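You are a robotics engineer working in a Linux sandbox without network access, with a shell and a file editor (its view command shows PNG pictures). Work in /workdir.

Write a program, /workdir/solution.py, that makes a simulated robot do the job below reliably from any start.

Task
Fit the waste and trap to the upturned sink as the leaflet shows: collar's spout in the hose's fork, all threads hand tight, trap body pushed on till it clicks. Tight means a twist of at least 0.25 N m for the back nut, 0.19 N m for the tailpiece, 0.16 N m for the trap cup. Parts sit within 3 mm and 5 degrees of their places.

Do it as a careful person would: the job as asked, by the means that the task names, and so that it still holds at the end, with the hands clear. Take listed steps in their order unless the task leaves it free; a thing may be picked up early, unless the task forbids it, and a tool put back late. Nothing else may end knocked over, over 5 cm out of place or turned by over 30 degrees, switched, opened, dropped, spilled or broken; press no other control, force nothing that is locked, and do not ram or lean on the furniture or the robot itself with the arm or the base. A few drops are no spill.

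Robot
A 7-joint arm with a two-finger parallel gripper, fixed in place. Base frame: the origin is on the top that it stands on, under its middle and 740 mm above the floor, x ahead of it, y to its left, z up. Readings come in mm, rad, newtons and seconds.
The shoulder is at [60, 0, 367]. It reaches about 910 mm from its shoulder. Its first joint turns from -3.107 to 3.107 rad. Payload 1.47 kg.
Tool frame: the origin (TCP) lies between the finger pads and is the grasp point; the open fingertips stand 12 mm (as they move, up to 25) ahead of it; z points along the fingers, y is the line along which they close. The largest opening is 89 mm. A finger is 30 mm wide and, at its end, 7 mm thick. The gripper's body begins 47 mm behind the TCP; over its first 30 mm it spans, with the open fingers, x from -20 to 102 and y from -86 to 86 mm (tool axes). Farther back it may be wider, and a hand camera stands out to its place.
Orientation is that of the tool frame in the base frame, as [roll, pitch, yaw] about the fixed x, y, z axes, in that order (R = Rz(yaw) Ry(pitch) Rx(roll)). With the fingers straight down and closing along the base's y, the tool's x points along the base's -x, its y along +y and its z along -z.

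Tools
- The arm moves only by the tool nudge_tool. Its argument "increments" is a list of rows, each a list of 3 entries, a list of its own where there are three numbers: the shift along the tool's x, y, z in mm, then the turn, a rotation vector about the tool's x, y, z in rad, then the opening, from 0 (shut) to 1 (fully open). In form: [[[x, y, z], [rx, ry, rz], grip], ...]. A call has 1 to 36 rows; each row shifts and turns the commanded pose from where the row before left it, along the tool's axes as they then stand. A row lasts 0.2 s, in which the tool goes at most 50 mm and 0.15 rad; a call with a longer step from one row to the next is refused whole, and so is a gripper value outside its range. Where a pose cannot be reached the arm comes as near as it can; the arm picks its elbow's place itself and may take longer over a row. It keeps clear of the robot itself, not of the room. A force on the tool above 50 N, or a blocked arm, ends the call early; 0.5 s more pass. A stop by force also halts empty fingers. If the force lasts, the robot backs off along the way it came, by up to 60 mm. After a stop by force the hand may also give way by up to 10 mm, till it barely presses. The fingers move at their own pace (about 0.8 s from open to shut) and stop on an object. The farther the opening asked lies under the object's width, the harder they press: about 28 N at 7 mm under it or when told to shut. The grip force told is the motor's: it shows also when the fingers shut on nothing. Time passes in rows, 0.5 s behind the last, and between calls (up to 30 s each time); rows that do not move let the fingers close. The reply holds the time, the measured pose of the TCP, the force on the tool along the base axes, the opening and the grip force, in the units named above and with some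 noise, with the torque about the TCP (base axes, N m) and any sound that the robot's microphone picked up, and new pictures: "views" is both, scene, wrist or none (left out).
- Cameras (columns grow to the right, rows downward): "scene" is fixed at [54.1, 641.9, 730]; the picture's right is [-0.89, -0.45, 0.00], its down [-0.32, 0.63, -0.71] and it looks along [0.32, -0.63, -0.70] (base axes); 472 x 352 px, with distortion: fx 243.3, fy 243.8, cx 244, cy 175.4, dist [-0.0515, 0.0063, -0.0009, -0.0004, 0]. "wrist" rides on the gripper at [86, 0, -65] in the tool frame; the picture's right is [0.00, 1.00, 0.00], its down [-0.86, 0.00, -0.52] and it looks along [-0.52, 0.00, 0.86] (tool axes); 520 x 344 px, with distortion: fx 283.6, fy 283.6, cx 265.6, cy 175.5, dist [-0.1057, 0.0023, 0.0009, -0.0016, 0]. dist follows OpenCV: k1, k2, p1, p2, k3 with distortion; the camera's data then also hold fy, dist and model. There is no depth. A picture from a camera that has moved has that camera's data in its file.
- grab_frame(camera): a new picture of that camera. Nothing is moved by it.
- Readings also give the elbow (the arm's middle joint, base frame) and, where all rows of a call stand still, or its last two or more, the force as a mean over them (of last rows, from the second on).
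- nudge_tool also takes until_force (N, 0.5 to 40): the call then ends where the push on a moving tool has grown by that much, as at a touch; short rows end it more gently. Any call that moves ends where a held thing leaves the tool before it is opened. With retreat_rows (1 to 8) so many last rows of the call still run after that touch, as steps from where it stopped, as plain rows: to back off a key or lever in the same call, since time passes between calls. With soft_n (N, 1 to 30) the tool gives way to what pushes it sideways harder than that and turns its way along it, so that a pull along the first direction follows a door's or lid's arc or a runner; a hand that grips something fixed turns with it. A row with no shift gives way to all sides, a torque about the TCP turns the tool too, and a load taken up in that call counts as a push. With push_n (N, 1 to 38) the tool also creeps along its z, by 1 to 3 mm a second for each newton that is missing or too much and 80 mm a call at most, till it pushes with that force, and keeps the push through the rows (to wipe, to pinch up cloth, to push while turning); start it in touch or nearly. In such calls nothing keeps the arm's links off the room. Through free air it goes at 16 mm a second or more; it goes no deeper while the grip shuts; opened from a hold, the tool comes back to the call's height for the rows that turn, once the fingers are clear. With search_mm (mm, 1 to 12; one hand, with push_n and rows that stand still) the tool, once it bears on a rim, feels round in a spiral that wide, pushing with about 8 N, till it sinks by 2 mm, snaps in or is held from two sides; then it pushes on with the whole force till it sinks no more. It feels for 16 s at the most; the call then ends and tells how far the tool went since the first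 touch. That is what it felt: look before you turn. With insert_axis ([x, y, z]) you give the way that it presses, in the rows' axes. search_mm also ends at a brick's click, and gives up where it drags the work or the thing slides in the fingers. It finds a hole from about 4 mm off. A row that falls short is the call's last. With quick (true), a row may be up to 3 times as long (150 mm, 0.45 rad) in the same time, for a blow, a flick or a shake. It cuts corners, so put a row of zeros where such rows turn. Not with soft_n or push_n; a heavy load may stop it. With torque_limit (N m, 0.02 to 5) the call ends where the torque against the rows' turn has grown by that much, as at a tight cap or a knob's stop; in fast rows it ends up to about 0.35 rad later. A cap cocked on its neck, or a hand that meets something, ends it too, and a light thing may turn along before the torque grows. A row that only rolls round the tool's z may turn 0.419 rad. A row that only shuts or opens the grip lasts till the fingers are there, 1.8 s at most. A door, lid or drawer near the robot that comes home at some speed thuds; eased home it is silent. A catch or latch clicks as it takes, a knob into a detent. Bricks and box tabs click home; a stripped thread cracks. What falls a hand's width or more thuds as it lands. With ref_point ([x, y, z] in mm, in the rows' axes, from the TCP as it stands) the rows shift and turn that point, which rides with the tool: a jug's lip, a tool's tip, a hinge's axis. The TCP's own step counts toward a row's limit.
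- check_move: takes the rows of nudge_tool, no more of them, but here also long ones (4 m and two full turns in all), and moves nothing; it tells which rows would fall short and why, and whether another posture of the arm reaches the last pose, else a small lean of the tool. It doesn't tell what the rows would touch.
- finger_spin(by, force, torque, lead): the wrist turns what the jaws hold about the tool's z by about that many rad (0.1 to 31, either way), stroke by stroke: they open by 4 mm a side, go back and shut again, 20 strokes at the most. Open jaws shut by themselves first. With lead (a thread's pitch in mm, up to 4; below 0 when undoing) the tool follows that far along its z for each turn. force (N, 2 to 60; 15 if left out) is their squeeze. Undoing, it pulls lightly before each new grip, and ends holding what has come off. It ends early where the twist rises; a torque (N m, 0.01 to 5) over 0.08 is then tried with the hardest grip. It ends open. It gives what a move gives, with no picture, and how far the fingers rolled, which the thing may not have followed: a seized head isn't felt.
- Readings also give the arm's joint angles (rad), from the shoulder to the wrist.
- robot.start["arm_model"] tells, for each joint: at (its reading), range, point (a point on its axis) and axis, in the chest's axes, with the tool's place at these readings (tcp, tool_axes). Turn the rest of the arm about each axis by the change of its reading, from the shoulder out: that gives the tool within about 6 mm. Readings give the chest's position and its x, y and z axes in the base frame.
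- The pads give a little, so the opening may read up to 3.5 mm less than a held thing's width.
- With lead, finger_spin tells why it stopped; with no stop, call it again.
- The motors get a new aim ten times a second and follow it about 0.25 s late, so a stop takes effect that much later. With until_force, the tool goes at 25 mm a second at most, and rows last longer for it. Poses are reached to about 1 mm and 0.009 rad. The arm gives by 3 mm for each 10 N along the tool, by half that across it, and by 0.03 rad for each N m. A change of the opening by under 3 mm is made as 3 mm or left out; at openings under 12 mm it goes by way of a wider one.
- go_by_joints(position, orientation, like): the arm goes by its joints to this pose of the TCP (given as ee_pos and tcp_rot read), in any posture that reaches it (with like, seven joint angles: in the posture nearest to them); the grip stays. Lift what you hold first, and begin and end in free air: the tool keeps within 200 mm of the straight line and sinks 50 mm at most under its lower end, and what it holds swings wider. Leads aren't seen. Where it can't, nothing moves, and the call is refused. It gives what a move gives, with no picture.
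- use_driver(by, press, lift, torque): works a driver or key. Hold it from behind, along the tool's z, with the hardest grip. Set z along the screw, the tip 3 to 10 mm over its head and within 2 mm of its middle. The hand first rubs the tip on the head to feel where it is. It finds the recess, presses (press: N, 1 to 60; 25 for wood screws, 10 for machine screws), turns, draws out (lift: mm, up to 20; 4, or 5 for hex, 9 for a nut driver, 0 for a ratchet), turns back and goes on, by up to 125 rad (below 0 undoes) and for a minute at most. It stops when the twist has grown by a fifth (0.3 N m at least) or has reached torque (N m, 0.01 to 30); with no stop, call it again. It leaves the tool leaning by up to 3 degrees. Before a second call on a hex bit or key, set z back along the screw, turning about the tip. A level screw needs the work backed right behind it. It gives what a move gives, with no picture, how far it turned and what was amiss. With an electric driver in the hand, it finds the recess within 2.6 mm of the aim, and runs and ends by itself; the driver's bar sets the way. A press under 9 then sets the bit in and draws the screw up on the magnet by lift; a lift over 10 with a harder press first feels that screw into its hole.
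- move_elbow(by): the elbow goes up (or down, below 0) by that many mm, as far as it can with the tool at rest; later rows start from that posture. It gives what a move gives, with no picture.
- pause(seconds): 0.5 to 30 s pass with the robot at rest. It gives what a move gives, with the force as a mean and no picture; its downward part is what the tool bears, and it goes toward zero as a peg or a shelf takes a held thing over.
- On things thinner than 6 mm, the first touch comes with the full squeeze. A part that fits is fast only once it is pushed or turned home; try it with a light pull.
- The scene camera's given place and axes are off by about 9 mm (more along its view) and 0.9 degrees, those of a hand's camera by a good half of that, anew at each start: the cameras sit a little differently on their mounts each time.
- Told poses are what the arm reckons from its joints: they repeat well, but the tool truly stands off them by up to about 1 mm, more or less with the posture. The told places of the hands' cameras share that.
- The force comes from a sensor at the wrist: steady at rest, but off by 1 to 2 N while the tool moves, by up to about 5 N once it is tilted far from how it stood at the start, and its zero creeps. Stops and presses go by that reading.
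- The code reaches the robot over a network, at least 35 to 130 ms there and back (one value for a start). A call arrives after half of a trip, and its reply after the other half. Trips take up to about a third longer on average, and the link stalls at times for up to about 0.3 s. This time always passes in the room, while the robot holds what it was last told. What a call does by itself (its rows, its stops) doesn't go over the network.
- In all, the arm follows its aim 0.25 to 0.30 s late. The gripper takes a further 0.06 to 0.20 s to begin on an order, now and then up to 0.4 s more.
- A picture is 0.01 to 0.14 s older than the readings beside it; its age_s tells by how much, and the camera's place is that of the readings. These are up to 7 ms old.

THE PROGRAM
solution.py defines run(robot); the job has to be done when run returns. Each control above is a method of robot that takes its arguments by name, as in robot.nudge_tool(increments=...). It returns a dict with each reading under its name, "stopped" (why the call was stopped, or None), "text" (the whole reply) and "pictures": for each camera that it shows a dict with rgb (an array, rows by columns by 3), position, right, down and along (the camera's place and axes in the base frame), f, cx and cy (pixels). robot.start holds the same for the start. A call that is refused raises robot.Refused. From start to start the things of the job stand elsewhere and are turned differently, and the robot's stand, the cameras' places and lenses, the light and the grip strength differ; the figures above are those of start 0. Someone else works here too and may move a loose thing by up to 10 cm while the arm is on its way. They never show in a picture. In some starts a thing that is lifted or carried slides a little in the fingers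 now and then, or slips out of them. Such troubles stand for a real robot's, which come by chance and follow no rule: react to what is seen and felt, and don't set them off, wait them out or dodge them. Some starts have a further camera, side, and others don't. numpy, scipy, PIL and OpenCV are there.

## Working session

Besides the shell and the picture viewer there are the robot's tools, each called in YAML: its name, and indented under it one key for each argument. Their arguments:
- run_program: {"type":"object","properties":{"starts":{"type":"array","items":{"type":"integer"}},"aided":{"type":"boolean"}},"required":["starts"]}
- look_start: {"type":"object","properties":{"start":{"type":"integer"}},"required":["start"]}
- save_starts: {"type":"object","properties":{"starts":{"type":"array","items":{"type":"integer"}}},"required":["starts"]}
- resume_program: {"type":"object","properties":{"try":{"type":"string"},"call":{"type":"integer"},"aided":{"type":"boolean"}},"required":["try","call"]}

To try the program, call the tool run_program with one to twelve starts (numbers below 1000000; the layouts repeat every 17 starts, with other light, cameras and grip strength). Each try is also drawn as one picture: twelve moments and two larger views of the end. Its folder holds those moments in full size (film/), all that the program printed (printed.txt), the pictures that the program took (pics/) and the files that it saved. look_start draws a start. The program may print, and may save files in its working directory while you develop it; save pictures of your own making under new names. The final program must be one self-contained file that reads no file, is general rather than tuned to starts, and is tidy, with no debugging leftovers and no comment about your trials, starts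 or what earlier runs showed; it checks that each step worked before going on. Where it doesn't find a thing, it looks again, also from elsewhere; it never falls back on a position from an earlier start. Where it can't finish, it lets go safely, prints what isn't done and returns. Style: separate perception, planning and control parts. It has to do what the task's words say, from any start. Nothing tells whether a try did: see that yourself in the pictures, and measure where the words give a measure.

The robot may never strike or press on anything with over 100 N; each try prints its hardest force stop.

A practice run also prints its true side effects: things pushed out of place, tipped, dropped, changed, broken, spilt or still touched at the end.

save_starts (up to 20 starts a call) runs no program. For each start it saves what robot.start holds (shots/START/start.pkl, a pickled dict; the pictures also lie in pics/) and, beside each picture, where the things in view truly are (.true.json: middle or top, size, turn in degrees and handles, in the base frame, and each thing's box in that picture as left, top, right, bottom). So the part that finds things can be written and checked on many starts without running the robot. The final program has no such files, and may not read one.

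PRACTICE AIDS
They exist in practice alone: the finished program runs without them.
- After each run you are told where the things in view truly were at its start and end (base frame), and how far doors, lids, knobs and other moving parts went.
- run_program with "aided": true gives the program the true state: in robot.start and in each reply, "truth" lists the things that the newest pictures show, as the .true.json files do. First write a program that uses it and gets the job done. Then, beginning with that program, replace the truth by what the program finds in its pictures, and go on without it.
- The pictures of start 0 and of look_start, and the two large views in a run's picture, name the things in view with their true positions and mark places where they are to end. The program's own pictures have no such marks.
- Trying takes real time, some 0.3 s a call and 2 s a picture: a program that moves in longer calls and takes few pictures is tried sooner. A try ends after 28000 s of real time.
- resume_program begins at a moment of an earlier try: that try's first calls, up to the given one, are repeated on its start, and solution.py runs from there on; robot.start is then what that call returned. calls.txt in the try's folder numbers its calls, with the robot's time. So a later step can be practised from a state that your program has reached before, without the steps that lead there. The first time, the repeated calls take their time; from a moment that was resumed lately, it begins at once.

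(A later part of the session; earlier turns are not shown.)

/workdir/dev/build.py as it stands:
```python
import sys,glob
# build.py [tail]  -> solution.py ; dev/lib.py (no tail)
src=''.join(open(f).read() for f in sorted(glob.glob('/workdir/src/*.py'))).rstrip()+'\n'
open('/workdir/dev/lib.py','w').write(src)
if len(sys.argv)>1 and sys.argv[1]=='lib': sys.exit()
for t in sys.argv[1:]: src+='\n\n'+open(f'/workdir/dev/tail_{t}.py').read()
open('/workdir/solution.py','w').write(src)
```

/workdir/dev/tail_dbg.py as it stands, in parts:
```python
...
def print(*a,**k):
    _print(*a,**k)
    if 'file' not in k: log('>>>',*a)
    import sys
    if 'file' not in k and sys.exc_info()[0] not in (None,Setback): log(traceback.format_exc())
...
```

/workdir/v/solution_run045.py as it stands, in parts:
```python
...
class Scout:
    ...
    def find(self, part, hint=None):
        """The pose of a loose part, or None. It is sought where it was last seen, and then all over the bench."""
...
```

run_program:
  starts: [112,113,114,115,116,217,318,419,520,621,722,823]
  aided: false

```text
start 112: the program ran to its end; ended at 1311 s after 634 calls; force stops 0; side effects: none; picture: runs/046_start112/film.png
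truly, at the start (base frame, mm): waste seal middle [301.0, -216.0, 30.0], turned 45.0 degrees; overflow collar middle [232.0, -280.0, 29.0], turned -149.0 degrees; fibre washer middle [361.0, -293.0, 28.0], turned 48.0 degrees; dip tube middle [763.0, -17.0, 36.0], turned -41.0 degrees; back nut middle [242.0, -125.0, 25.0], turned 168.0 degrees; tailpiece middle [156.0, -173.0, 51.0], turned -118.0 degrees; trap body middle [707.0, 127.0, 43.0], turned -34.0 degrees; trap cup middle [810.0, 223.0, 44.0], turned -103.0 degrees
truly, at the end (base frame, mm): waste seal middle [496.0, 14.0, 142.0], turned 104.0 degrees; overflow collar middle [505.0, 25.0, 157.0], turned 44.0 degrees; fibre washer middle [496.0, 15.0, 170.0], turned -106.0 degrees; back nut middle [495.0, 14.0, 179.0], turned -168.0 degrees; tailpiece middle [495.0, 14.0, 221.0], turned 98.0 degrees; trap body middle [519.0, 39.0, 276.0], turned 45.0 degrees; trap cup middle [495.0, 14.0, 317.0], turned -97.0 degrees
waste seal: fitted
overflow collar: fitted
fibre washer: fitted
back nut: fitted
tailpiece: fitted
trap body: it has slid in the fingers
trap body: fitted
dip tube: fitted
trap cup: fitted
The waste and trap are fitted.

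start 113: the program ran to its end; ended at 1140 s after 607 calls; force stops 0; side effects: none; picture: runs/046_start113/film.png
truly, at the start (base frame, mm): waste seal middle [301.0, -216.0, 30.0], turned 45.0 degrees; overflow collar middle [216.0, -292.0, 29.0], turned 88.0 degrees; fibre washer middle [352.0, -287.0, 28.0], turned 45.0 degrees; dip tube middle [774.0, 156.0, 54.0], turned -147.0 degrees; back nut middle [290.0, -105.0, 25.0], turned -28.0 degrees; tailpiece middle [454.0, -310.0, 41.0], turned 127.0 degrees; trap body middle [749.0, 233.0, 60.0], turned 45.0 degrees; trap cup middle [610.0, 229.0, 44.0], turned -105.0 degrees
truly, at the end (base frame, mm): waste seal middle [495.0, 15.0, 142.0], turned -64.0 degrees; overflow collar middle [505.0, 25.0, 157.0], turned 43.0 degrees; fibre washer middle [495.0, 15.0, 170.0], turned 62.0 degrees; back nut middle [495.0, 14.0, 179.0], turned -165.0 degrees; tailpiece middle [495.0, 14.0, 221.0], turned 48.0 degrees; trap body middle [520.0, 39.0, 276.0], turned 45.0 degrees; trap cup middle [495.0, 14.0, 317.0], turned -54.0 degrees
waste seal: the fingers hold 0 mm, not 12
waste seal: fitted
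overflow collar: fitted
fibre washer: fitted
back nut: fitted
tailpiece: fitted
trap body: fitted
dip tube: fitted
trap cup: fitted
The waste and trap are fitted.

start 114: the program ran to its end; ended at 1230 s after 656 calls; force stops 0; side effects: none; picture: runs/046_start114/film.png
truly, at the start (base frame, mm): waste seal middle [60.0, -365.0, 30.0], turned 0.0 degrees; overflow collar middle [-37.0, -433.0, 29.0], turned 8.0 degrees; fibre washer middle [60.0, -455.0, 28.0], turned 0.0 degrees; dip tube middle [729.0, -459.0, 54.0], turned 61.0 degrees; back nut middle [-5.0, -280.0, 25.0], turned -43.0 degrees; tailpiece middle [-115.0, -295.0, 33.0], turned -31.0 degrees; trap body middle [714.0, -298.0, 43.0], turned 19.0 degrees; trap cup middle [658.0, -449.0, 44.0], turned -103.0 degrees
truly, at the end (base frame, mm): waste seal middle [360.0, -341.0, 142.0], turned 30.0 degrees; overflow collar middle [374.0, -340.0, 157.0], turned -1.0 degrees; fibre washer middle [361.0, -340.0, 170.0], turned 63.0 degrees; back nut middle [360.0, -340.0, 179.0], turned 64.0 degrees; tailpiece middle [360.0, -340.0, 221.0], turned -78.0 degrees; trap body middle [395.0, -340.0, 276.0], turned 0.0 degrees; trap cup middle [360.0, -340.0, 317.0], turned -172.0 degrees
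waste seal: fitted
overflow collar: the fingers met something on the way down
overflow collar: fitted
fibre washer: fitted
back nut: fitted
tailpiece: fitted
trap body: fitted
dip tube: fitted
trap cup: fitted
The waste and trap are fitted.

start 115: the program ran to its end; ended at 1283 s after 706 calls; force stops 0; side effects: none; picture: runs/046_start115/film.png
truly, at the start (base frame, mm): waste seal middle [276.0, -133.0, 22.0], turned 79.0 degrees; overflow collar middle [482.0, -276.0, 11.0], turned -58.0 degrees; fibre washer middle [455.0, -90.0, 28.0], turned 90.0 degrees; dip tube middle [311.0, 429.0, 36.0], turned 139.0 degrees; back nut middle [383.0, -268.0, 7.0], turned -49.0 degrees; tailpiece middle [203.0, -303.0, 24.0], turned 160.0 degrees; trap body middle [406.0, 637.0, 43.0], turned 15.0 degrees; trap cup middle [434.0, 522.0, 44.0], turned 41.0 degrees
truly, at the end (base frame, mm): waste seal middle [339.0, 209.0, 142.0], turned -126.0 degrees; overflow collar middle [339.0, 224.0, 157.0], turned 88.0 degrees; fibre washer middle [340.0, 210.0, 170.0], turned 172.0 degrees; back nut middle [340.0, 210.0, 179.0], turned -173.0 degrees; tailpiece middle [340.0, 210.0, 221.0], turned -147.0 degrees; trap body middle [340.0, 245.0, 276.0], turned 90.0 degrees; trap cup middle [340.0, 210.0, 317.0], turned -179.0 degrees
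waste seal: fitted
overflow collar: fitted
fibre washer: fitted
back nut: fitted
tailpiece: fitted
trap body: fitted
dip tube: fitted
trap cup: the fingers met something on the way down
trap cup: fitted
The waste and trap are fitted.

start 116: the program ran to its end; ended at 1305 s after 740 calls; force stops 1, the hardest at 50 N; side effects: none; picture: runs/046_start116/film.png
truly, at the start (base frame, mm): waste seal middle [320.0, 96.0, 30.0], turned 91.0 degrees; overflow collar middle [385.0, -18.0, 29.0], turned -58.0 degrees; fibre washer middle [396.0, 95.0, 24.0], turned 92.0 degrees; dip tube middle [143.0, 628.0, 36.0], turned -8.0 degrees; back nut middle [211.0, 123.0, 25.0], turned 91.0 degrees; tailpiece middle [194.0, 27.0, 51.0], turned 56.0 degrees; trap body middle [229.0, 693.0, 43.0], turned -2.0 degrees; trap cup middle [428.0, 641.0, 44.0], turned 138.0 degrees
truly, at the end (base frame, mm): waste seal middle [290.0, 410.0, 142.0], turned -143.0 degrees; overflow collar middle [290.0, 424.0, 157.0], turned 88.0 degrees; fibre washer middle [290.0, 411.0, 170.0], turned 100.0 degrees; back nut middle [290.0, 410.0, 179.0], turned 114.0 degrees; tailpiece middle [290.0, 410.0, 221.0], turned 104.0 degrees; trap body middle [290.0, 445.0, 276.0], turned 90.0 degrees; trap cup middle [290.0, 410.0, 317.0], turned -5.0 degrees
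waste seal: fitted
overflow collar: fitted
fibre washer: the fingers hold 35 mm, not 57
fibre washer: fitted
back nut: fitted
tailpiece: fitted
trap body: fitted
dip tube: fitted
trap cup: fitted
The waste and trap are fitted.

start 217: the program ran to its end; ended at 1319 s after 700 calls; force stops 0; side effects: none; picture: runs/046_start217/film.png
truly, at the start (base frame, mm): waste seal middle [276.0, -133.0, 22.0], turned 79.0 degrees; overflow collar middle [482.0, -276.0, 11.0], turned -58.0 degrees; fibre washer middle [455.0, -90.0, 28.0], turned 90.0 degrees; dip tube middle [311.0, 429.0, 36.0], turned 139.0 degrees; back nut middle [383.0, -268.0, 7.0], turned -49.0 degrees; tailpiece middle [203.0, -303.0, 24.0], turned 160.0 degrees; trap body middle [406.0, 637.0, 43.0], turned 15.0 degrees; trap cup middle [434.0, 522.0, 44.0], turned 41.0 degrees
truly, at the end (base frame, mm): waste seal middle [339.0, 211.0, 142.0], turned 76.0 degrees; overflow collar middle [339.0, 223.0, 157.0], turned 88.0 degrees; fibre washer middle [339.0, 210.0, 170.0], turned 124.0 degrees; back nut middle [340.0, 210.0, 179.0], turned 37.0 degrees; tailpiece middle [340.0, 210.0, 221.0], turned 161.0 degrees; trap body middle [340.0, 245.0, 276.0], turned 90.0 degrees; trap cup middle [340.0, 210.0, 317.0], turned -116.0 degrees
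waste seal: the arm was stopped on its way (stopped in row 6: the held thing left the tool; the commanded pose is now the measured one)
waste seal: fitted
overflow collar: fitted
fibre washer: fitted
back nut: fitted
tailpiece: fitted
trap body: fitted
dip tube: fitted
trap cup: fitted
The waste and trap are fitted.

start 318: the program ran to its end; ended at 1272 s after 652 calls; force stops 0; side effects: none; picture: runs/046_start318/film.png
truly, at the start (base frame, mm): waste seal middle [60.0, -365.0, 30.0], turned 0.0 degrees; overflow collar middle [-37.0, -433.0, 29.0], turned 8.0 degrees; fibre washer middle [60.0, -455.0, 28.0], turned 0.0 degrees; dip tube middle [729.0, -459.0, 54.0], turned 61.0 degrees; back nut middle [-5.0, -280.0, 25.0], turned -43.0 degrees; tailpiece middle [-115.0, -295.0, 33.0], turned -31.0 degrees; trap body middle [714.0, -298.0, 43.0], turned 19.0 degrees; trap cup middle [658.0, -448.0, 44.0], turned -103.0 degrees
truly, at the end (base frame, mm): waste seal middle [360.0, -339.0, 142.0], turned 56.0 degrees; overflow collar middle [373.0, -339.0, 157.0], turned -3.0 degrees; back nut middle [360.0, -340.0, 179.0], turned 49.0 degrees; tailpiece middle [360.0, -340.0, 221.0], turned -79.0 degrees; trap body middle [395.0, -340.0, 276.0], turned 0.0 degrees; trap cup middle [360.0, -340.0, 317.0], turned -7.0 degrees
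waste seal: fitted
overflow collar: fitted
fibre washer: fitted
back nut: fitted
tailpiece: fitted
trap body: the fingers hold 56 mm, not 51
trap body: fitted
dip tube: fitted
trap cup: fitted
The waste and trap are fitted.

start 419: the program ran to its end; ended at 1083 s after 582 calls; force stops 0; side effects: none; picture: runs/046_start419/film.png
truly, at the start (base frame, mm): waste seal middle [301.0, -216.0, 30.0], turned 45.0 degrees; overflow collar middle [216.0, -292.0, 29.0], turned 88.0 degrees; fibre washer middle [352.0, -287.0, 28.0], turned 45.0 degrees; dip tube middle [774.0, 157.0, 54.0], turned -147.0 degrees; back nut middle [290.0, -105.0, 25.0], turned -28.0 degrees; tailpiece middle [454.0, -310.0, 41.0], turned 127.0 degrees; trap body middle [749.0, 234.0, 60.0], turned 45.0 degrees; trap cup middle [610.0, 229.0, 44.0], turned -105.0 degrees
truly, at the end (base frame, mm): waste seal middle [494.0, 14.0, 142.0], turned 106.0 degrees; overflow collar middle [505.0, 24.0, 157.0], turned 44.0 degrees; fibre washer middle [495.0, 14.0, 170.0], turned 10.0 degrees; back nut middle [495.0, 14.0, 179.0], turned -97.0 degrees; tailpiece middle [495.0, 14.0, 221.0], turned -104.0 degrees; trap body middle [520.0, 39.0, 276.0], turned 45.0 degrees; trap cup middle [495.0, 14.0, 317.0], turned -40.0 degrees
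waste seal: fitted
overflow collar: fitted
fibre washer: it does not come free
fibre washer: fitted
back nut: fitted
tailpiece: fitted
trap body: fitted
dip tube: fitted
trap cup: fitted
The waste and trap are fitted.

start 520: the program ran to its end; ended at 1356 s after 653 calls; force stops 0; side effects: none; picture: runs/046_start520/film.png
truly, at the start (base frame, mm): waste seal middle [301.0, -216.0, 30.0], turned 45.0 degrees; overflow collar middle [232.0, -280.0, 29.0], turned -149.0 degrees; fibre washer middle [361.0, -293.0, 28.0], turned 48.0 degrees; dip tube middle [763.0, -17.0, 36.0], turned -41.0 degrees; back nut middle [242.0, -125.0, 25.0], turned 168.0 degrees; tailpiece middle [156.0, -173.0, 51.0], turned -118.0 degrees; trap body middle [707.0, 127.0, 43.0], turned -34.0 degrees; trap cup middle [810.0, 223.0, 44.0], turned -103.0 degrees; leaflet middle [454.0, 477.0, 133.0], turned 38.0 degrees
truly, at the end (base frame, mm): waste seal middle [494.0, 15.0, 142.0], turned 75.0 degrees; overflow collar middle [504.0, 24.0, 157.0], turned 42.0 degrees; back nut middle [495.0, 14.0, 179.0], turned 174.0 degrees; tailpiece middle [495.0, 14.0, 221.0], turned 173.0 degrees; trap body middle [520.0, 38.0, 276.0], turned 44.0 degrees; trap cup middle [495.0, 14.0, 317.0], turned -149.0 degrees
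waste seal: fitted
overflow collar: fitted
fibre washer: fitted
back nut: fitted
tailpiece: fitted
trap body: fitted
dip tube: fitted
trap cup: fitted
The waste and trap are fitted.

start 621: the program ran to its end; ended at 1153 s after 682 calls; force stops 0; side effects: none; picture: runs/046_start621/film.png
truly, at the start (base frame, mm): waste seal middle [230.0, -286.0, 30.0], turned 45.0 degrees; overflow collar middle [230.0, -395.0, 29.0], turned 133.0 degrees; fibre washer middle [294.0, -350.0, 28.0], turned 45.0 degrees; dip tube middle [554.0, 136.0, 36.0], turned 90.0 degrees; back nut middle [160.0, -339.0, 25.0], turned 136.0 degrees; tailpiece middle [109.0, -424.0, 33.0], turned 68.0 degrees; trap body middle [679.0, 163.0, 60.0], turned 45.0 degrees; trap cup middle [735.0, 73.0, 44.0], turned 68.0 degrees
truly, at the end (base frame, mm): waste seal middle [424.0, -57.0, 142.0], turned 63.0 degrees; overflow collar middle [433.0, -46.0, 157.0], turned 43.0 degrees; fibre washer middle [425.0, -56.0, 170.0], turned 89.0 degrees; back nut middle [424.0, -56.0, 179.0], turned 175.0 degrees; tailpiece middle [424.0, -56.0, 221.0], turned 19.0 degrees; trap body middle [449.0, -32.0, 276.0], turned 45.0 degrees; trap cup middle [424.0, -56.0, 317.0], turned 110.0 degrees
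waste seal: fitted
overflow collar: fitted
fibre washer: fitted
back nut: fitted
tailpiece: it has moved
tailpiece: fitted
trap body: fitted
dip tube: fitted
trap cup: fitted
The waste and trap are fitted.

start 722: the program ran to its end; ended at 1112 s after 580 calls; force stops 0; side effects: none; picture: runs/046_start722/film.png
truly, at the start (base frame, mm): waste seal middle [355.0, 47.0, 27.0], turned 88.0 degrees; overflow collar middle [397.0, -110.0, 11.0], turned 22.0 degrees; fibre washer middle [455.0, 60.0, 28.0], turned 90.0 degrees; dip tube middle [423.0, 699.0, 54.0], turned -90.0 degrees; back nut middle [265.0, 101.0, 25.0], turned 72.0 degrees; tailpiece middle [292.0, -78.0, 51.0], turned 146.0 degrees; trap body middle [448.0, 626.0, 41.0], turned 2.0 degrees; trap cup middle [210.0, 608.0, 34.0], turned -156.0 degrees
truly, at the end (base frame, mm): waste seal middle [340.0, 361.0, 142.0], turned 160.0 degrees; overflow collar middle [340.0, 373.0, 157.0], turned 89.0 degrees; fibre washer middle [340.0, 361.0, 170.0], turned 146.0 degrees; back nut middle [340.0, 360.0, 179.0], turned -128.0 degrees; tailpiece middle [340.0, 360.0, 221.0], turned 67.0 degrees; trap body middle [340.0, 395.0, 276.0], turned 90.0 degrees; trap cup middle [340.0, 360.0, 317.0], turned -79.0 degrees
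waste seal: fitted
overflow collar: the fingers met something on the way down
overflow collar: fitted
fibre washer: fitted
back nut: fitted
tailpiece: fitted
trap body: fitted
dip tube: fitted
trap cup: fitted
The waste and trap are fitted.

start 823: the program ran to its end; ended at 1112 s after 593 calls; force stops 0; side effects: none; picture: runs/046_start823/film.png
truly, at the start (base frame, mm): waste seal middle [365.0, -140.0, 30.0], turned 90.0 degrees; overflow collar middle [479.0, -249.0, 29.0], turned 172.0 degrees; fibre washer middle [455.0, -140.0, 28.0], turned 90.0 degrees; dip tube middle [469.0, 385.0, 32.0], turned -15.0 degrees; back nut middle [274.0, -111.0, 25.0], turned -7.0 degrees; tailpiece middle [229.0, -307.0, 41.0], turned -3.0 degrees; trap body middle [351.0, 542.0, 60.0], turned -110.0 degrees; trap cup middle [233.0, 545.0, 44.0], turned -163.0 degrees
truly, at the end (base frame, mm): waste seal middle [340.0, 160.0, 142.0], turned 108.0 degrees; overflow collar middle [339.0, 173.0, 157.0], turned 87.0 degrees; fibre washer middle [340.0, 161.0, 170.0], turned 125.0 degrees; back nut middle [340.0, 160.0, 179.0], turned -180.0 degrees; tailpiece middle [340.0, 160.0, 221.0], turned -143.0 degrees; trap body middle [340.0, 195.0, 276.0], turned 90.0 degrees; trap cup middle [340.0, 160.0, 317.0], turned -131.0 degrees
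waste seal: fitted
overflow collar: fitted
fibre washer: fitted
back nut: fitted
tailpiece: fitted
trap body: fitted
dip tube: fitted
trap cup: fitted
The waste and trap are fitted.
```

```bash
cd /workdir && cat dev/tail_dbg.py && grep -v "nudge_tool$\|go_by_joints$\|finger_spin$" runs/046_start116/calls.txt | head; cat dev/sumr.py; python3 dev/build.py dbg
```

```text
import pickle,time,traceback
np.set_printoptions(precision=1,suppress=True,linewidth=200)
LOG=open('log.txt','w'); SHOTS=[]; G={}
def log(*a): print('%5.0f'%G['arm'].reading['clock'] if 'arm' in G else '',*a,file=LOG,flush=True)
def _terr(part,pose):
    t={t['name']:t for t in G.get('truth') or []}.get(part.name)
    if not t or pose is None: return ''
    tilt=np.degrees(angle_between(pose[:3,2],Z)); tt=t['tilt']
    if part in REVERSIBLE: tilt,tt=min(tilt,180-tilt),min(tt,180-tt)
    return 'err %s tilt %.1f/%s'%(part.middle(pose)-t['centre'],tilt,tt)+('' if part.round else ' yaw %.1f/%s'%(np.degrees(np.arctan2(pose[1,0],pose[0,0])),t['yaw']))+' true %s'%t['centre']
_call=Arm.call
def call(self,control,**k):
    G['arm']=self; G['n']=G.get('n',0)+1
    try: r=_call(self,control,**k)
    except Setback as e: log('   #%d REFUSED'%G['n'],e,self.joints.round(2).tolist(),np.round(k.get('like',0),2).tolist()); raise
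    L=self.reading
    if L.get('truth'): G['truth']=list({t['name']:t for t in (G.get('truth') or [])+L['truth']}.values())
    keep=[l for l in L['text'].split('\n') if not l.startswith(('clock','ee_pos','tcp_rot','ft_force','torque:','width','gripper_force','joint','elbow','chest','mean force','wrist','scene','stops so far'))]
    o={a:b for a,b in k.items() if a not in('increments','views','position','orientation','like','insert_axis')}
    if o or keep and any(keep) and k.get('views')!='wrist': log('   #%d'%G['n'],control,o,np.array(L['ee_pos']),'F',L['ft_force'],'T',L['torque'],'w',L['width'],'|'.join(keep).replace('the force on the tool changed by as much as was asked; the commanded pose now lies on the row\'s line, as far along as the tool got','TOUCH')[:260])
    return r
Arm.call=call
_look=Arm.look
def look(self):
    v=_look(self); v.n=len(SHOTS); p=dict(self.reading['pictures']['wrist']); p['rgb']=None
    SHOTS.append(dict(call=G['n'],png=cv2.imencode('.png',v.rgb.astype(np.uint8))[1],pic=p,tool=v.tool,w=v.opening,mount=self.mount,truth=self.reading.get('truth'))); return v
Arm.look=look
FITS=[]
_best=best_fit
def best_fit(part,guesses,views,blockers,slack=LOOSE):
    import sys
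    t=time.time(); s=_best(part,guesses,views,blockers,slack); who=sys._getframe(1).f_code.co_name
    log('  %d:%s'%(len(FITS),sys._getframe(2).f_code.co_name if who=='search' else who)+'+'*(who=='search'),part.name,'%.2f'%s.score,_terr(part,s.pose),'(%d guesses, %.1fs)'%(len(guesses),time.time()-t) if len(guesses)!=1 else 'moved %s %s'%((part.middle(s.pose)-part.middle(guesses[0]))@slack.axes,np.degrees(rotvec_of(s.pose@inverse(guesses[0]))@slack.axes)))
    FITS.append(dict(by=sys._getframe(2).f_code.co_name,who=who,col=bool(views and views[0].shares),part=part.name,pose=s.pose,score=s.score,guess=guesses[0] if len(guesses) else None,views=[v.n for v in views],slack=tuple(slack),sink=G['scout'].bench.sink,others={p.name:q for p,q in {**G['scout'].bench.loose,**G['scout'].bench.fitted}.items()})); return s
_cal=calibrate
def calibrate(*a):
    r=_cal(*a); d=inverse(a[3])@r[1]; log('cal',r[0][:2,3].round(2).tolist(),'%.2f'%np.degrees(rotvec_of(r[0]))[2],d[:3,3],np.degrees(rotvec_of(d)).round(2).tolist(),np.round(r[2],2).tolist()); return r
_pp=plan_picking
def plan_picking(bench,part,pose,tried):
    t=time.time(); k=_pp(bench,part,pose,tried)
    log('PICK #%d'%G['n'],part.name,k and 'final %s w %s gc %.1f lean %.0f tilt %.0f cost %.1f'%(k.grasp.final,k.grasp.width,k.grasp.cost,np.degrees(angle_between(k.grasp.pose[:3,2],-Z)),np.degrees(angle_between((k.pose@k.grasp.pose)[:3,2],-Z)),k.cost),k and k.joints,'%.1fs'%(time.time()-t)); return k
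_pl=plan_placing
def plan_placing(bench,part,grasp):
    import sys
    k=_pl(bench,part,grasp)
    if sys._getframe(1).f_code.co_name=='put': log('PLACE #%d'%G['n'],k and (k.place.spot,k.joints,round(k.cost,1)))
    return k
_si=Scout.__init__
def si(self,arm): G['scout']=self; _si(self,arm)
Scout.__init__=si
_tw=Arm.twist
def tw(self):
    r=_tw(self); log('   twist %.3f j7 %.2f'%(r,self.joints[6]),'F',self.reading['ft_force']); return r
Arm.twist=tw
_print=print
def print(*a,**k):
    _print(*a,**k)
    if 'file' not in k: log('>>>',*a)
    import sys
    if 'file' not in k and sys.exc_info()[0] not in (None,Setback): log(traceback.format_exc())
_run=run
def run(robot):
    t=time.time()
    try: _run(robot)
    except BaseException: _print(traceback.format_exc()[-500:]); log(traceback.format_exc())
    _print('calls',G['n'],'pics',len(SHOTS),'clock %.0f real %.0f'%(G['arm'].reading['clock'],time.time()-t))
    pickle.dump(dict(shots=SHOTS,fits=FITS),open('dbg.pkl','wb'))
# sumr.py RUN : setbacks, force stops and timing of each try
import glob,sys
for d in sorted(glob.glob(f'/workdir/runs/{sys.argv[1]}*')):
    try: L=open(d+'/log.txt').read().split('\n')
    except OSError: continue
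    print(d.split('/')[-1],'|'.join(l.strip()[:110] for l in L if ('>>>' in l and 'fitted' not in l) or 'REFUSED' in l or 'passed its limit' in l or 'Traceback' in l))
```

run_program:
  starts: [116,217,419,115]
  aided: true

```text
start 116: the program ran to its end; ended at 1197 s after 624 calls; force stops 0; side effects: none; picture: runs/047_start116/film.png
truly, at the start (base frame, mm): waste seal middle [320.0, 96.0, 30.0], turned 91.0 degrees; overflow collar middle [385.0, -18.0, 29.0], turned -58.0 degrees; fibre washer middle [396.0, 95.0, 24.0], turned 92.0 degrees; dip tube middle [143.0, 628.0, 36.0], turned -8.0 degrees; back nut middle [211.0, 123.0, 25.0], turned 91.0 degrees; tailpiece middle [194.0, 27.0, 51.0], turned 56.0 degrees; trap body middle [229.0, 693.0, 43.0], turned -2.0 degrees; trap cup middle [428.0, 641.0, 44.0], turned 138.0 degrees
truly, at the end (base frame, mm): waste seal middle [290.0, 410.0, 142.0], turned -138.0 degrees; overflow collar middle [291.0, 423.0, 157.0], turned 90.0 degrees; fibre washer middle [291.0, 411.0, 170.0], turned -171.0 degrees; back nut middle [290.0, 410.0, 179.0], turned 108.0 degrees; tailpiece middle [290.0, 410.0, 221.0], turned -178.0 degrees; trap body middle [290.0, 445.0, 276.0], turned 90.0 degrees; trap cup middle [290.0, 410.0, 317.0], turned 69.0 degrees
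waste seal: fitted
overflow collar: the fingers met something on the way down
overflow collar: fitted
fibre washer: fitted
back nut: fitted
tailpiece: fitted
trap body: fitted
dip tube: fitted
trap cup: fitted
The waste and trap are fitted.
calls 624 pics 98 clock 1197 real 609

start 217: the program ran to its end; ended at 1250 s after 653 calls; force stops 0; side effects: none; picture: runs/047_start217/film.png
truly, at the start (base frame, mm): waste seal middle [276.0, -133.0, 22.0], turned 79.0 degrees; overflow collar middle [482.0, -276.0, 11.0], turned -58.0 degrees; fibre washer middle [455.0, -90.0, 28.0], turned 90.0 degrees; dip tube middle [311.0, 429.0, 36.0], turned 139.0 degrees; back nut middle [383.0, -268.0, 7.0], turned -49.0 degrees; tailpiece middle [203.0, -303.0, 24.0], turned 160.0 degrees; trap body middle [406.0, 637.0, 43.0], turned 15.0 degrees; trap cup middle [434.0, 522.0, 44.0], turned 41.0 degrees
truly, at the end (base frame, mm): waste seal middle [340.0, 210.0, 142.0], turned -139.0 degrees; overflow collar middle [340.0, 223.0, 157.0], turned 89.0 degrees; fibre washer middle [341.0, 211.0, 170.0], turned 148.0 degrees; back nut middle [340.0, 210.0, 179.0], turned -158.0 degrees; tailpiece middle [340.0, 210.0, 221.0], turned 108.0 degrees; trap body middle [340.0, 245.0, 276.0], turned 90.0 degrees; trap cup middle [340.0, 210.0, 317.0], turned 12.0 degrees
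waste seal: the fingers hold 0 mm, not 12
waste seal: fitted
overflow collar: fitted
fibre washer: fitted
back nut: fitted
tailpiece: fitted
trap body: fitted
dip tube: fitted
trap cup: it has moved
trap cup: fitted
The waste and trap are fitted.
calls 653 pics 98 clock 1250 real 641

start 419: the program ran to its end; ended at 1105 s after 626 calls; force stops 0; side effects: none; picture: runs/047_start419/film.png
truly, at the start (base frame, mm): waste seal middle [301.0, -216.0, 30.0], turned 45.0 degrees; overflow collar middle [216.0, -292.0, 29.0], turned 88.0 degrees; fibre washer middle [352.0, -287.0, 28.0], turned 45.0 degrees; dip tube middle [774.0, 157.0, 54.0], turned -147.0 degrees; back nut middle [290.0, -105.0, 25.0], turned -28.0 degrees; tailpiece middle [454.0, -310.0, 41.0], turned 127.0 degrees; trap body middle [749.0, 234.0, 60.0], turned 45.0 degrees; trap cup middle [610.0, 229.0, 44.0], turned -105.0 degrees
truly, at the end (base frame, mm): waste seal middle [494.0, 14.0, 142.0], turned 103.0 degrees; overflow collar middle [504.0, 24.0, 157.0], turned 43.0 degrees; fibre washer middle [496.0, 14.0, 170.0], turned 151.0 degrees; back nut middle [495.0, 14.0, 179.0], turned -178.0 degrees; tailpiece middle [495.0, 14.0, 221.0], turned -138.0 degrees; trap body middle [519.0, 39.0, 276.0], turned 45.0 degrees; trap cup middle [495.0, 14.0, 317.0], turned -54.0 degrees
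waste seal: fitted
overflow collar: fitted
fibre washer: the fingers met something on the way down
fibre washer: fitted
back nut: fitted
tailpiece: fitted
trap body: fitted
dip tube: fitted
trap cup: fitted
The waste and trap are fitted.
calls 626 pics 79 clock 1105 real 580

start 115: the program ran to its end; ended at 1240 s after 682 calls; force stops 0; side effects: none; picture: runs/047_start115/film.png
truly, at the start (base frame, mm): waste seal middle [276.0, -133.0, 22.0], turned 79.0 degrees; overflow collar middle [482.0, -276.0, 11.0], turned -58.0 degrees; fibre washer middle [455.0, -90.0, 28.0], turned 90.0 degrees; dip tube middle [311.0, 429.0, 36.0], turned 139.0 degrees; back nut middle [383.0, -268.0, 7.0], turned -49.0 degrees; tailpiece middle [203.0, -303.0, 24.0], turned 160.0 degrees; trap body middle [406.0, 637.0, 43.0], turned 15.0 degrees; trap cup middle [434.0, 522.0, 44.0], turned 41.0 degrees
truly, at the end (base frame, mm): waste seal middle [339.0, 210.0, 142.0], turned -117.0 degrees; overflow collar middle [339.0, 224.0, 157.0], turned 88.0 degrees; back nut middle [340.0, 210.0, 179.0], turned -172.0 degrees; tailpiece middle [340.0, 210.0, 221.0], turned 151.0 degrees; trap body middle [340.0, 245.0, 276.0], turned 90.0 degrees; trap cup middle [340.0, 210.0, 317.0], turned -147.0 degrees
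waste seal: fitted
overflow collar: fitted
fibre washer: fitted
back nut: fitted
tailpiece: fitted
trap body: fitted
dip tube: fitted
trap cup: fitted
The waste and trap are fitted.
calls 682 pics 86 clock 1240 real 639
```

```bash
cd /workdir && for d in runs/047_*; do echo $d; python3 - $d <<'E'
import sys,re
L=open(sys.argv[1]+'/log.txt').read().split('\n')
tw=[];
for l in L:
    if 'twist ' in l and 'j7' in l: tw.append(float(l.split('twist')[1].split()[0]))
    if 'heard' in l: print('   ',l[l.find('heard')-20:][:110])
    if '>>>' in l and 'fitted' in l and tw: print('  ',l.strip(),'max twist %.2f'%max(tw),len(tw)); tw=[]
    if 'dip tube' in l and ' inspect' in l: print('   ',l.strip()[:150])
E
done; ls runs/046_start116/pics | tr '\n' ' ' | sed 's/_wrist//g; s/[0-9]*\.json //g; s/.png//g'; echo; awk '{if(p!="" && $2-p>4.5) printf "%s:%s(%.0f %s) ", $1,$2,$2-p,substr($4,1,1); p=$2}' runs/046_start116/calls.txt
```

```text
runs/047_start115
   570 >>> back nut: fitted max twist 0.58 34
   860 >>> tailpiece: fitted max twist 0.78 24
     0.15, 0.02] w 58.0 heard: snap
   1240 >>> trap cup: fitted max twist 0.86 13
runs/047_start116
   501 >>> back nut: fitted max twist 0.49 6
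   765 >>> tailpiece: fitted max twist 0.72 25
     0.05, 0.06] w 58.1 heard: snap
   1197 >>> trap cup: fitted max twist 0.56 13
runs/047_start217
   526 >>> back nut: fitted max twist 0.51 11
   821 >>> tailpiece: fitted max twist 0.64 26
     0.5, -0.01] w 56.0 heard: snap
   1250 >>> trap cup: fitted max twist 0.73 14
runs/047_start419
   582 >>> back nut: fitted max twist 0.49 38
   784 >>> tailpiece: fitted max twist 0.51 18
    0.19, -0.02] w 58.0 heard: snap
   1105 >>> trap cup: fitted max twist 0.92 13
000_scene000_scene 000 004 008 010 013 015 018 020 023 025 030 034 038 040 043 045 050 054 056 059 062 064 069 078 086 096 098 102 104 108 116 125 134 137 140 142 146 157 159 162 170 178 187 189 192 195 198 205 211 220 222 382 384 387 389 393 401 406 416 418 422 429 432 556 558 562 564 568 575 583 593 596 600 607 612 616 625 627 631 633 636 643 649 660 662 666 668 672 679 693 702 704 707 714 718 792 794 
37:76.7(16 g) 48:108.6(19 g) 85:176.2(5 g) 105:211.0(7 n) 118:238.1(5 g) 152:293.7(5 n) 195:406.6(41 f) 196:455.6(49 f) 197:477.8(22 f) 350:618.5(7 g) 377:665.2(5 g) 394:701.7(8 n) 400:756.4(50 f) 401:779.8(23 f) 519:886.0(5 g) 549:938.6(5 g) 560:959.0(5 n) 585:1006.9(5 g) 603:1039.9(7 n) 619:1072.6(6 g) 630:1092.3(6 n) 664:1152.0(6 n) 665:1157.8(6 n) 670:1171.5(8 n) 676:1226.8(50 f) 677:1249.2(22 f) 
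```

View /workdir/runs/046_start116/film.png

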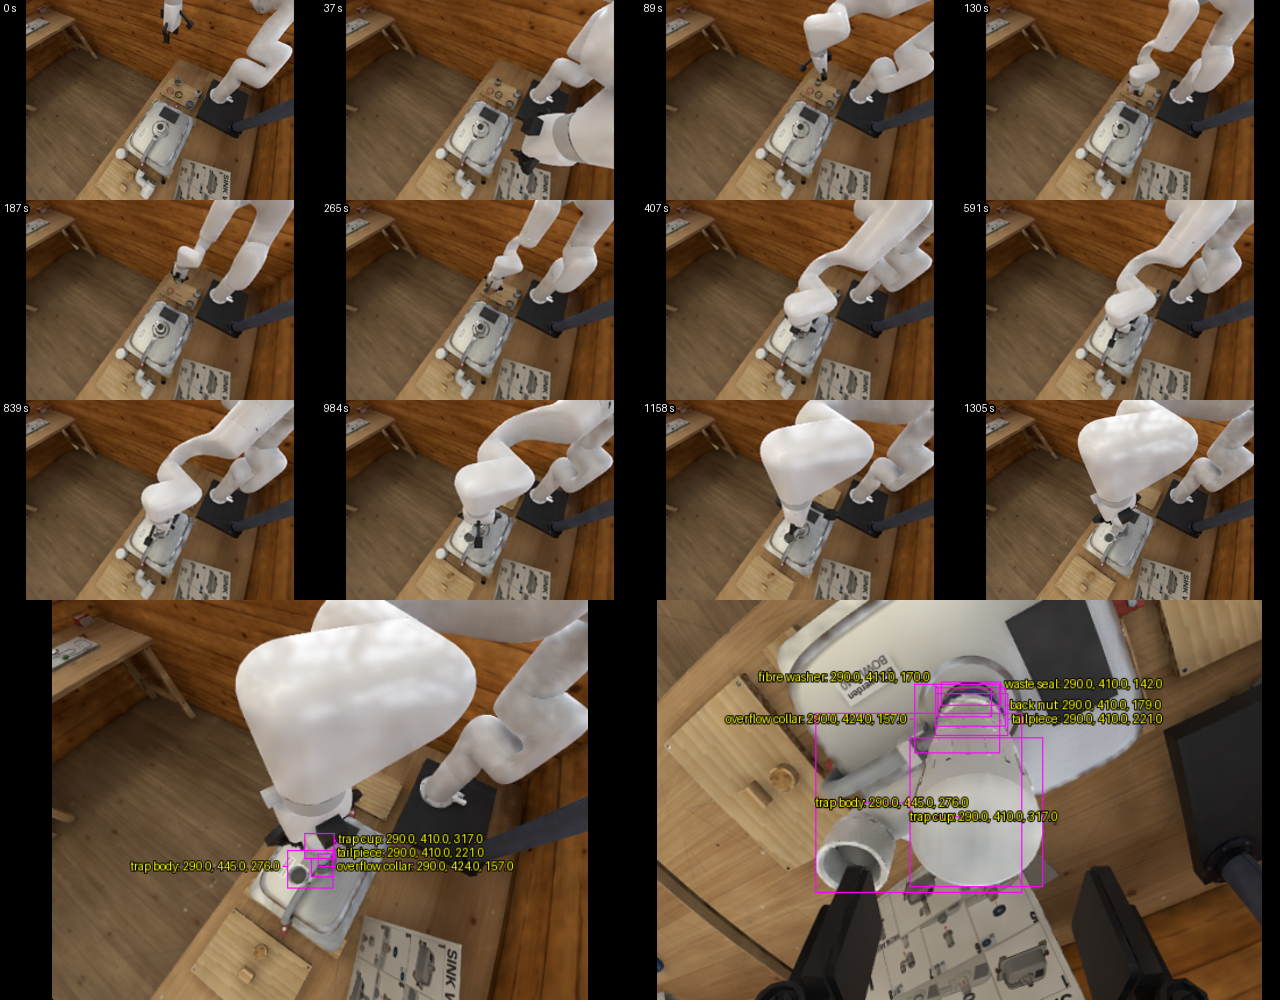

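```bash
cd /workdir && for s in 419 115; do awk '/dip tube: fitted/{f=1} f' runs/047_start$s/log.txt | grep "twist\|finger_spin" | cut -c1-230; echo; done; grep -n "TWISTS" src/*.py | head -3; cat > solution.py <<'E'
def run(robot):
    print([l for l in robot.start['text'].split('\n') if 'stop' in l])
E
```

```text
 1024    #562 finger_spin {'by': 12, 'force': 15, 'torque': 0.12, 'lead': 3.0} [495.4  14.6 334.8] F [0.1, 0.3, 0.6] T [-0.03, 0.02, -0.02] w 72.0 fingers rolled: 12.008|strokes: 5
 1046    #563 finger_spin {'by': 12, 'force': 15, 'torque': 0.12, 'lead': 3.0} [495.3  14.5 334.5] F [0.0, 0.5, 0.1] T [-0.06, -0.01, -0.01] w 72.0 fingers rolled: 1.466|strokes: 3|stopped: the twist at the wrist rose to the torqu
 1051    twist -0.011 j7 -1.00 F [0.3, 0.5, 0.4]
 1056    twist 0.219 j7 -0.99 F [-0.3, 0.5, 0.9]
 1059    twist 0.219 j7 -0.96 F [0.0, 0.4, 0.3]
 1062    twist 0.229 j7 -0.93 F [-0.2, 0.4, 0.4]
 1065    twist 0.249 j7 -0.91 F [0.1, 0.2, 0.6]
 1068    twist 0.279 j7 -0.89 F [0.1, 0.3, 0.5]
 1072    twist 0.269 j7 -0.86 F [-0.1, 0.2, 0.5]
 1075    twist 0.259 j7 -0.84 F [0.1, 0.2, 0.4]
 1078    twist 0.259 j7 -0.81 F [0.3, 0.2, 0.5]
 1081    twist 0.282 j7 -0.79 F [0.8, 0.2, 0.5]
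 1084    twist 0.919 j7 -0.79 F [-0.3, -1.1, 0.5]
 1089    twist -0.021 j7 -1.00 F [0.4, 0.3, 0.4]
 1093    twist 0.631 j7 -0.99 F [0.0, 0.0, 0.5]

 1155    #618 finger_spin {'by': 12, 'force': 15, 'torque': 0.12, 'lead': 3.0} [340.2 209.7 334.1] F [0.0, -0.8, -0.8] T [0.13, 0.0, 0.01] w 72.5 fingers rolled: 12.008|strokes: 5
 1178    #619 finger_spin {'by': 12, 'force': 15, 'torque': 0.12, 'lead': 3.0} [340.1 210.3 333.9] F [0.2, -0.9, -0.6] T [0.15, 0.02, 0.01] w 72.8 fingers rolled: 1.501|strokes: 3|stopped: the twist at the wrist rose to the torque
 1183    twist 0.001 j7 -0.98 F [-0.2, -1.0, -0.5]
 1187    twist 0.231 j7 -0.96 F [-0.3, -0.8, -0.5]
 1191    twist 0.221 j7 -0.94 F [-0.3, -0.8, -0.5]
 1194    twist 0.251 j7 -0.92 F [-0.1, -0.7, -0.6]
 1198    twist 0.261 j7 -0.89 F [0.0, -1.2, -0.7]
 1201    twist 0.261 j7 -0.87 F [0.0, -1.2, -0.9]
 1204    twist 0.251 j7 -0.84 F [-0.2, -1.2, -0.5]
 1208    twist 0.270 j7 -0.82 F [0.1, -1.0, -0.8]
 1211    twist 0.280 j7 -0.80 F [-0.3, -1.3, -0.7]
 1215    twist 0.280 j7 -0.78 F [-0.4, -1.4, -0.7]
 1218    twist 0.860 j7 -0.76 F [0.0, -2.0, -0.6]
 1223    twist 0.020 j7 -0.98 F [0.0, -0.8, -0.9]
 1228    twist 0.470 j7 -0.98 F [-0.1, -1.2, -0.6]

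src/c_parts.py:72:TWISTS = {NUT: 0.45, TAILPIECE: 0.5, CUP: 0.3}
src/g_grasps.py:132:        return part in TWISTS and self.on_stack(part, pose) and self.lift(part, pose) < STAND_OFF[part] + margin
src/g_grasps.py:192:    costs += 0.2 * np.abs(joints[:, 6] + 2.4) if grasp.final and part in TWISTS else 0.03 * np.abs(joints[:, 6])
```

resume_program:
  try: "046_start116"
  call: 196

```text
start 116: the program ran to its end; ended at 456 s after 0 calls; force stops 1, the hardest at 50 N; side effects: none; picture: runs/048_start116/film.png
truly, at the start (base frame, mm): waste seal middle [320.0, 96.0, 30.0], turned 91.0 degrees; overflow collar middle [385.0, -18.0, 29.0], turned -58.0 degrees; fibre washer middle [396.0, 95.0, 24.0], turned 92.0 degrees; dip tube middle [143.0, 628.0, 36.0], turned -8.0 degrees; back nut middle [211.0, 123.0, 25.0], turned 91.0 degrees; tailpiece middle [194.0, 27.0, 51.0], turned 56.0 degrees; trap body middle [229.0, 693.0, 43.0], turned -2.0 degrees; trap cup middle [428.0, 641.0, 44.0], turned 138.0 degrees
truly, at the end (base frame, mm): waste seal middle [290.0, 410.0, 142.0], turned -142.0 degrees; overflow collar middle [290.0, 424.0, 157.0], turned 89.0 degrees; fibre washer middle [291.0, 411.0, 170.0], turned 105.0 degrees; dip tube middle [143.0, 628.0, 36.0], turned -8.0 degrees; back nut middle [290.0, 410.0, 179.0], turned -173.0 degrees; tailpiece middle [194.0, 27.0, 51.0], turned 56.0 degrees; trap body middle [229.0, 693.0, 43.0], turned -2.0 degrees; trap cup middle [428.0, 641.0, 44.0], turned 138.0 degrees; leaflet middle [-46.0, 654.0, 133.0], turned 104.0 degrees
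['stops so far: 1, the hardest at 50 N']
```

```bash
cd /workdir && sed -n 100,196p runs/046_start116/calls.txt | awk '{printf "%s:%s%s ", $1,$2,substr($4,1,1)}'; echo; cat > solution.py <<'E'
def run(robot):
    print([l for l in robot.start['text'].split('\n') if l.startswith(('stop','ee_pos','width','ft_force','tcp_rot'))])
E
```

```text
100:200.8n 101:201.6g 102:202.4n 103:203.3n 104:204.1n 105:211.0n 106:211.9n 107:214.1n 108:215.1n 109:217.6g 110:218.3n 111:222.7g 112:223.5n 113:226.1g 114:227.5g 115:229.1n 116:232.3g 117:233.1n 118:238.1g 119:238.9n 120:239.7n 121:240.8n 122:241.6n 123:245.2n 124:246.9n 125:248.2n 126:249.4n 127:251.6n 128:252.5n 129:253.9g 130:254.7n 131:258.0g 132:258.7n 133:262.0g 134:262.9n 135:263.7n 136:264.8n 137:265.6n 138:269.4n 139:270.6n 140:272.5n 141:274.1n 142:274.9n 143:277.4n 144:279.8n 145:282.1n 146:283.4g 147:285.4n 148:286.2g 149:287.0n 150:287.9n 151:288.7n 152:293.7n 153:294.9n 154:297.0n 155:298.0n 156:300.0g 157:300.8n 158:305.1g 159:305.9n 160:307.3g 161:309.4g 162:310.2n 163:313.9g 164:314.7n 165:317.2g 166:318.0n 167:318.7n 168:319.9n 169:320.6n 170:324.4n 171:325.6n 172:327.5n 173:329.1n 174:330.0n 175:333.6n 176:336.2n 177:338.8n 178:339.8g 179:340.6n 180:341.5n 181:342.3n 182:345.6n 183:346.6n 184:348.7n 185:349.7n 186:352.3g 187:353.0n 188:357.4g 189:358.1n 190:361.0g 191:361.8n 192:362.6n 193:363.4n 194:365.9n 195:406.6f 196:455.6f 
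```

resume_program:
  try: "046_start116"
  call: 135

```text
start 116: the program ran to its end; ended at 264 s after 0 calls; force stops 1, the hardest at 50 N; side effects: none; picture: runs/049_start116/film.png
truly, at the start (base frame, mm): waste seal middle [320.0, 96.0, 30.0], turned 91.0 degrees; overflow collar middle [385.0, -18.0, 29.0], turned -58.0 degrees; fibre washer middle [396.0, 95.0, 24.0], turned 92.0 degrees; dip tube middle [143.0, 628.0, 36.0], turned -8.0 degrees; back nut middle [211.0, 123.0, 25.0], turned 91.0 degrees; tailpiece middle [194.0, 27.0, 51.0], turned 56.0 degrees; trap body middle [229.0, 693.0, 43.0], turned -2.0 degrees; trap cup middle [428.0, 641.0, 44.0], turned 138.0 degrees
truly, at the end (base frame, mm): overflow collar middle [290.0, 424.0, 157.0], turned 89.0 degrees; fibre washer middle [395.0, 96.0, 24.0], turned 101.0 degrees; dip tube middle [143.0, 628.0, 36.0], turned -8.0 degrees; back nut middle [211.0, 123.0, 25.0], turned 91.0 degrees; tailpiece middle [194.0, 27.0, 51.0], turned 56.0 degrees; trap body middle [229.0, 693.0, 43.0], turned -2.0 degrees; trap cup middle [428.0, 641.0, 44.0], turned 138.0 degrees
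['ee_pos: [382.0, 97.6, 118.1]', 'tcp_rot: [2.995, 0.002, 1.462]', 'ft_force: [-0.3, -0.9, -0.2]', 'width: 68.3', 'stops so far: 1, the hardest at 50 N']
```

resume_program:
  try: "046_start116"
  call: 124

```text
start 116: the program ran to its end; ended at 247 s after 0 calls; force stops 1, the hardest at 50 N; side effects: none; picture: runs/050_start116/film.png
truly, at the start (base frame, mm): waste seal middle [320.0, 96.0, 30.0], turned 91.0 degrees; overflow collar middle [385.0, -18.0, 29.0], turned -58.0 degrees; fibre washer middle [396.0, 95.0, 24.0], turned 92.0 degrees; dip tube middle [143.0, 628.0, 36.0], turned -8.0 degrees; back nut middle [211.0, 123.0, 25.0], turned 91.0 degrees; tailpiece middle [194.0, 27.0, 51.0], turned 56.0 degrees; trap body middle [229.0, 693.0, 43.0], turned -2.0 degrees; trap cup middle [428.0, 641.0, 44.0], turned 138.0 degrees
truly, at the end (base frame, mm): overflow collar middle [290.0, 424.0, 157.0], turned 89.0 degrees; fibre washer middle [396.0, 96.0, 26.0], turned 98.0 degrees; dip tube middle [143.0, 628.0, 36.0], turned -8.0 degrees; back nut middle [211.0, 123.0, 25.0], turned 91.0 degrees; tailpiece middle [194.0, 27.0, 51.0], turned 56.0 degrees; trap body middle [229.0, 693.0, 43.0], turned -2.0 degrees; trap cup middle [428.0, 641.0, 44.0], turned 138.0 degrees
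['ee_pos: [384.0, 90.9, 48.2]', 'tcp_rot: [-3.028, -0.098, -1.159]', 'ft_force: [-6.2, -4.2, -1.2]', 'width: 34.7', 'stops so far: 1, the hardest at 50 N', 'stopped in row 1: the force on the tool passed its limit at 50 N (the readings are from after the stop); the commanded pose is now the measured one']
```

resume_program:
  try: "046_start116"
  call: 123

```text
start 116: the program ran to its end; ended at 245 s after 0 calls; force stops 0; side effects: none; picture: runs/051_start116/film.png
truly, at the start (base frame, mm): waste seal middle [320.0, 96.0, 30.0], turned 91.0 degrees; overflow collar middle [385.0, -18.0, 29.0], turned -58.0 degrees; fibre washer middle [396.0, 95.0, 24.0], turned 92.0 degrees; dip tube middle [143.0, 628.0, 36.0], turned -8.0 degrees; back nut middle [211.0, 123.0, 25.0], turned 91.0 degrees; tailpiece middle [194.0, 27.0, 51.0], turned 56.0 degrees; trap body middle [229.0, 693.0, 43.0], turned -2.0 degrees; trap cup middle [428.0, 641.0, 44.0], turned 138.0 degrees
truly, at the end (base frame, mm): overflow collar middle [290.0, 424.0, 157.0], turned 89.0 degrees; fibre washer middle [396.0, 95.0, 24.0], turned 92.0 degrees; dip tube middle [143.0, 628.0, 36.0], turned -8.0 degrees; back nut middle [211.0, 123.0, 25.0], turned 91.0 degrees; tailpiece middle [194.0, 27.0, 51.0], turned 56.0 degrees; trap body middle [229.0, 693.0, 43.0], turned -2.0 degrees; trap cup middle [428.0, 641.0, 44.0], turned 138.0 degrees
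['ee_pos: [393.0, 94.6, 43.8]', 'tcp_rot: [-3.012, -0.096, -1.159]', 'ft_force: [-0.2, -0.6, -0.3]', 'width: 68.0']
```

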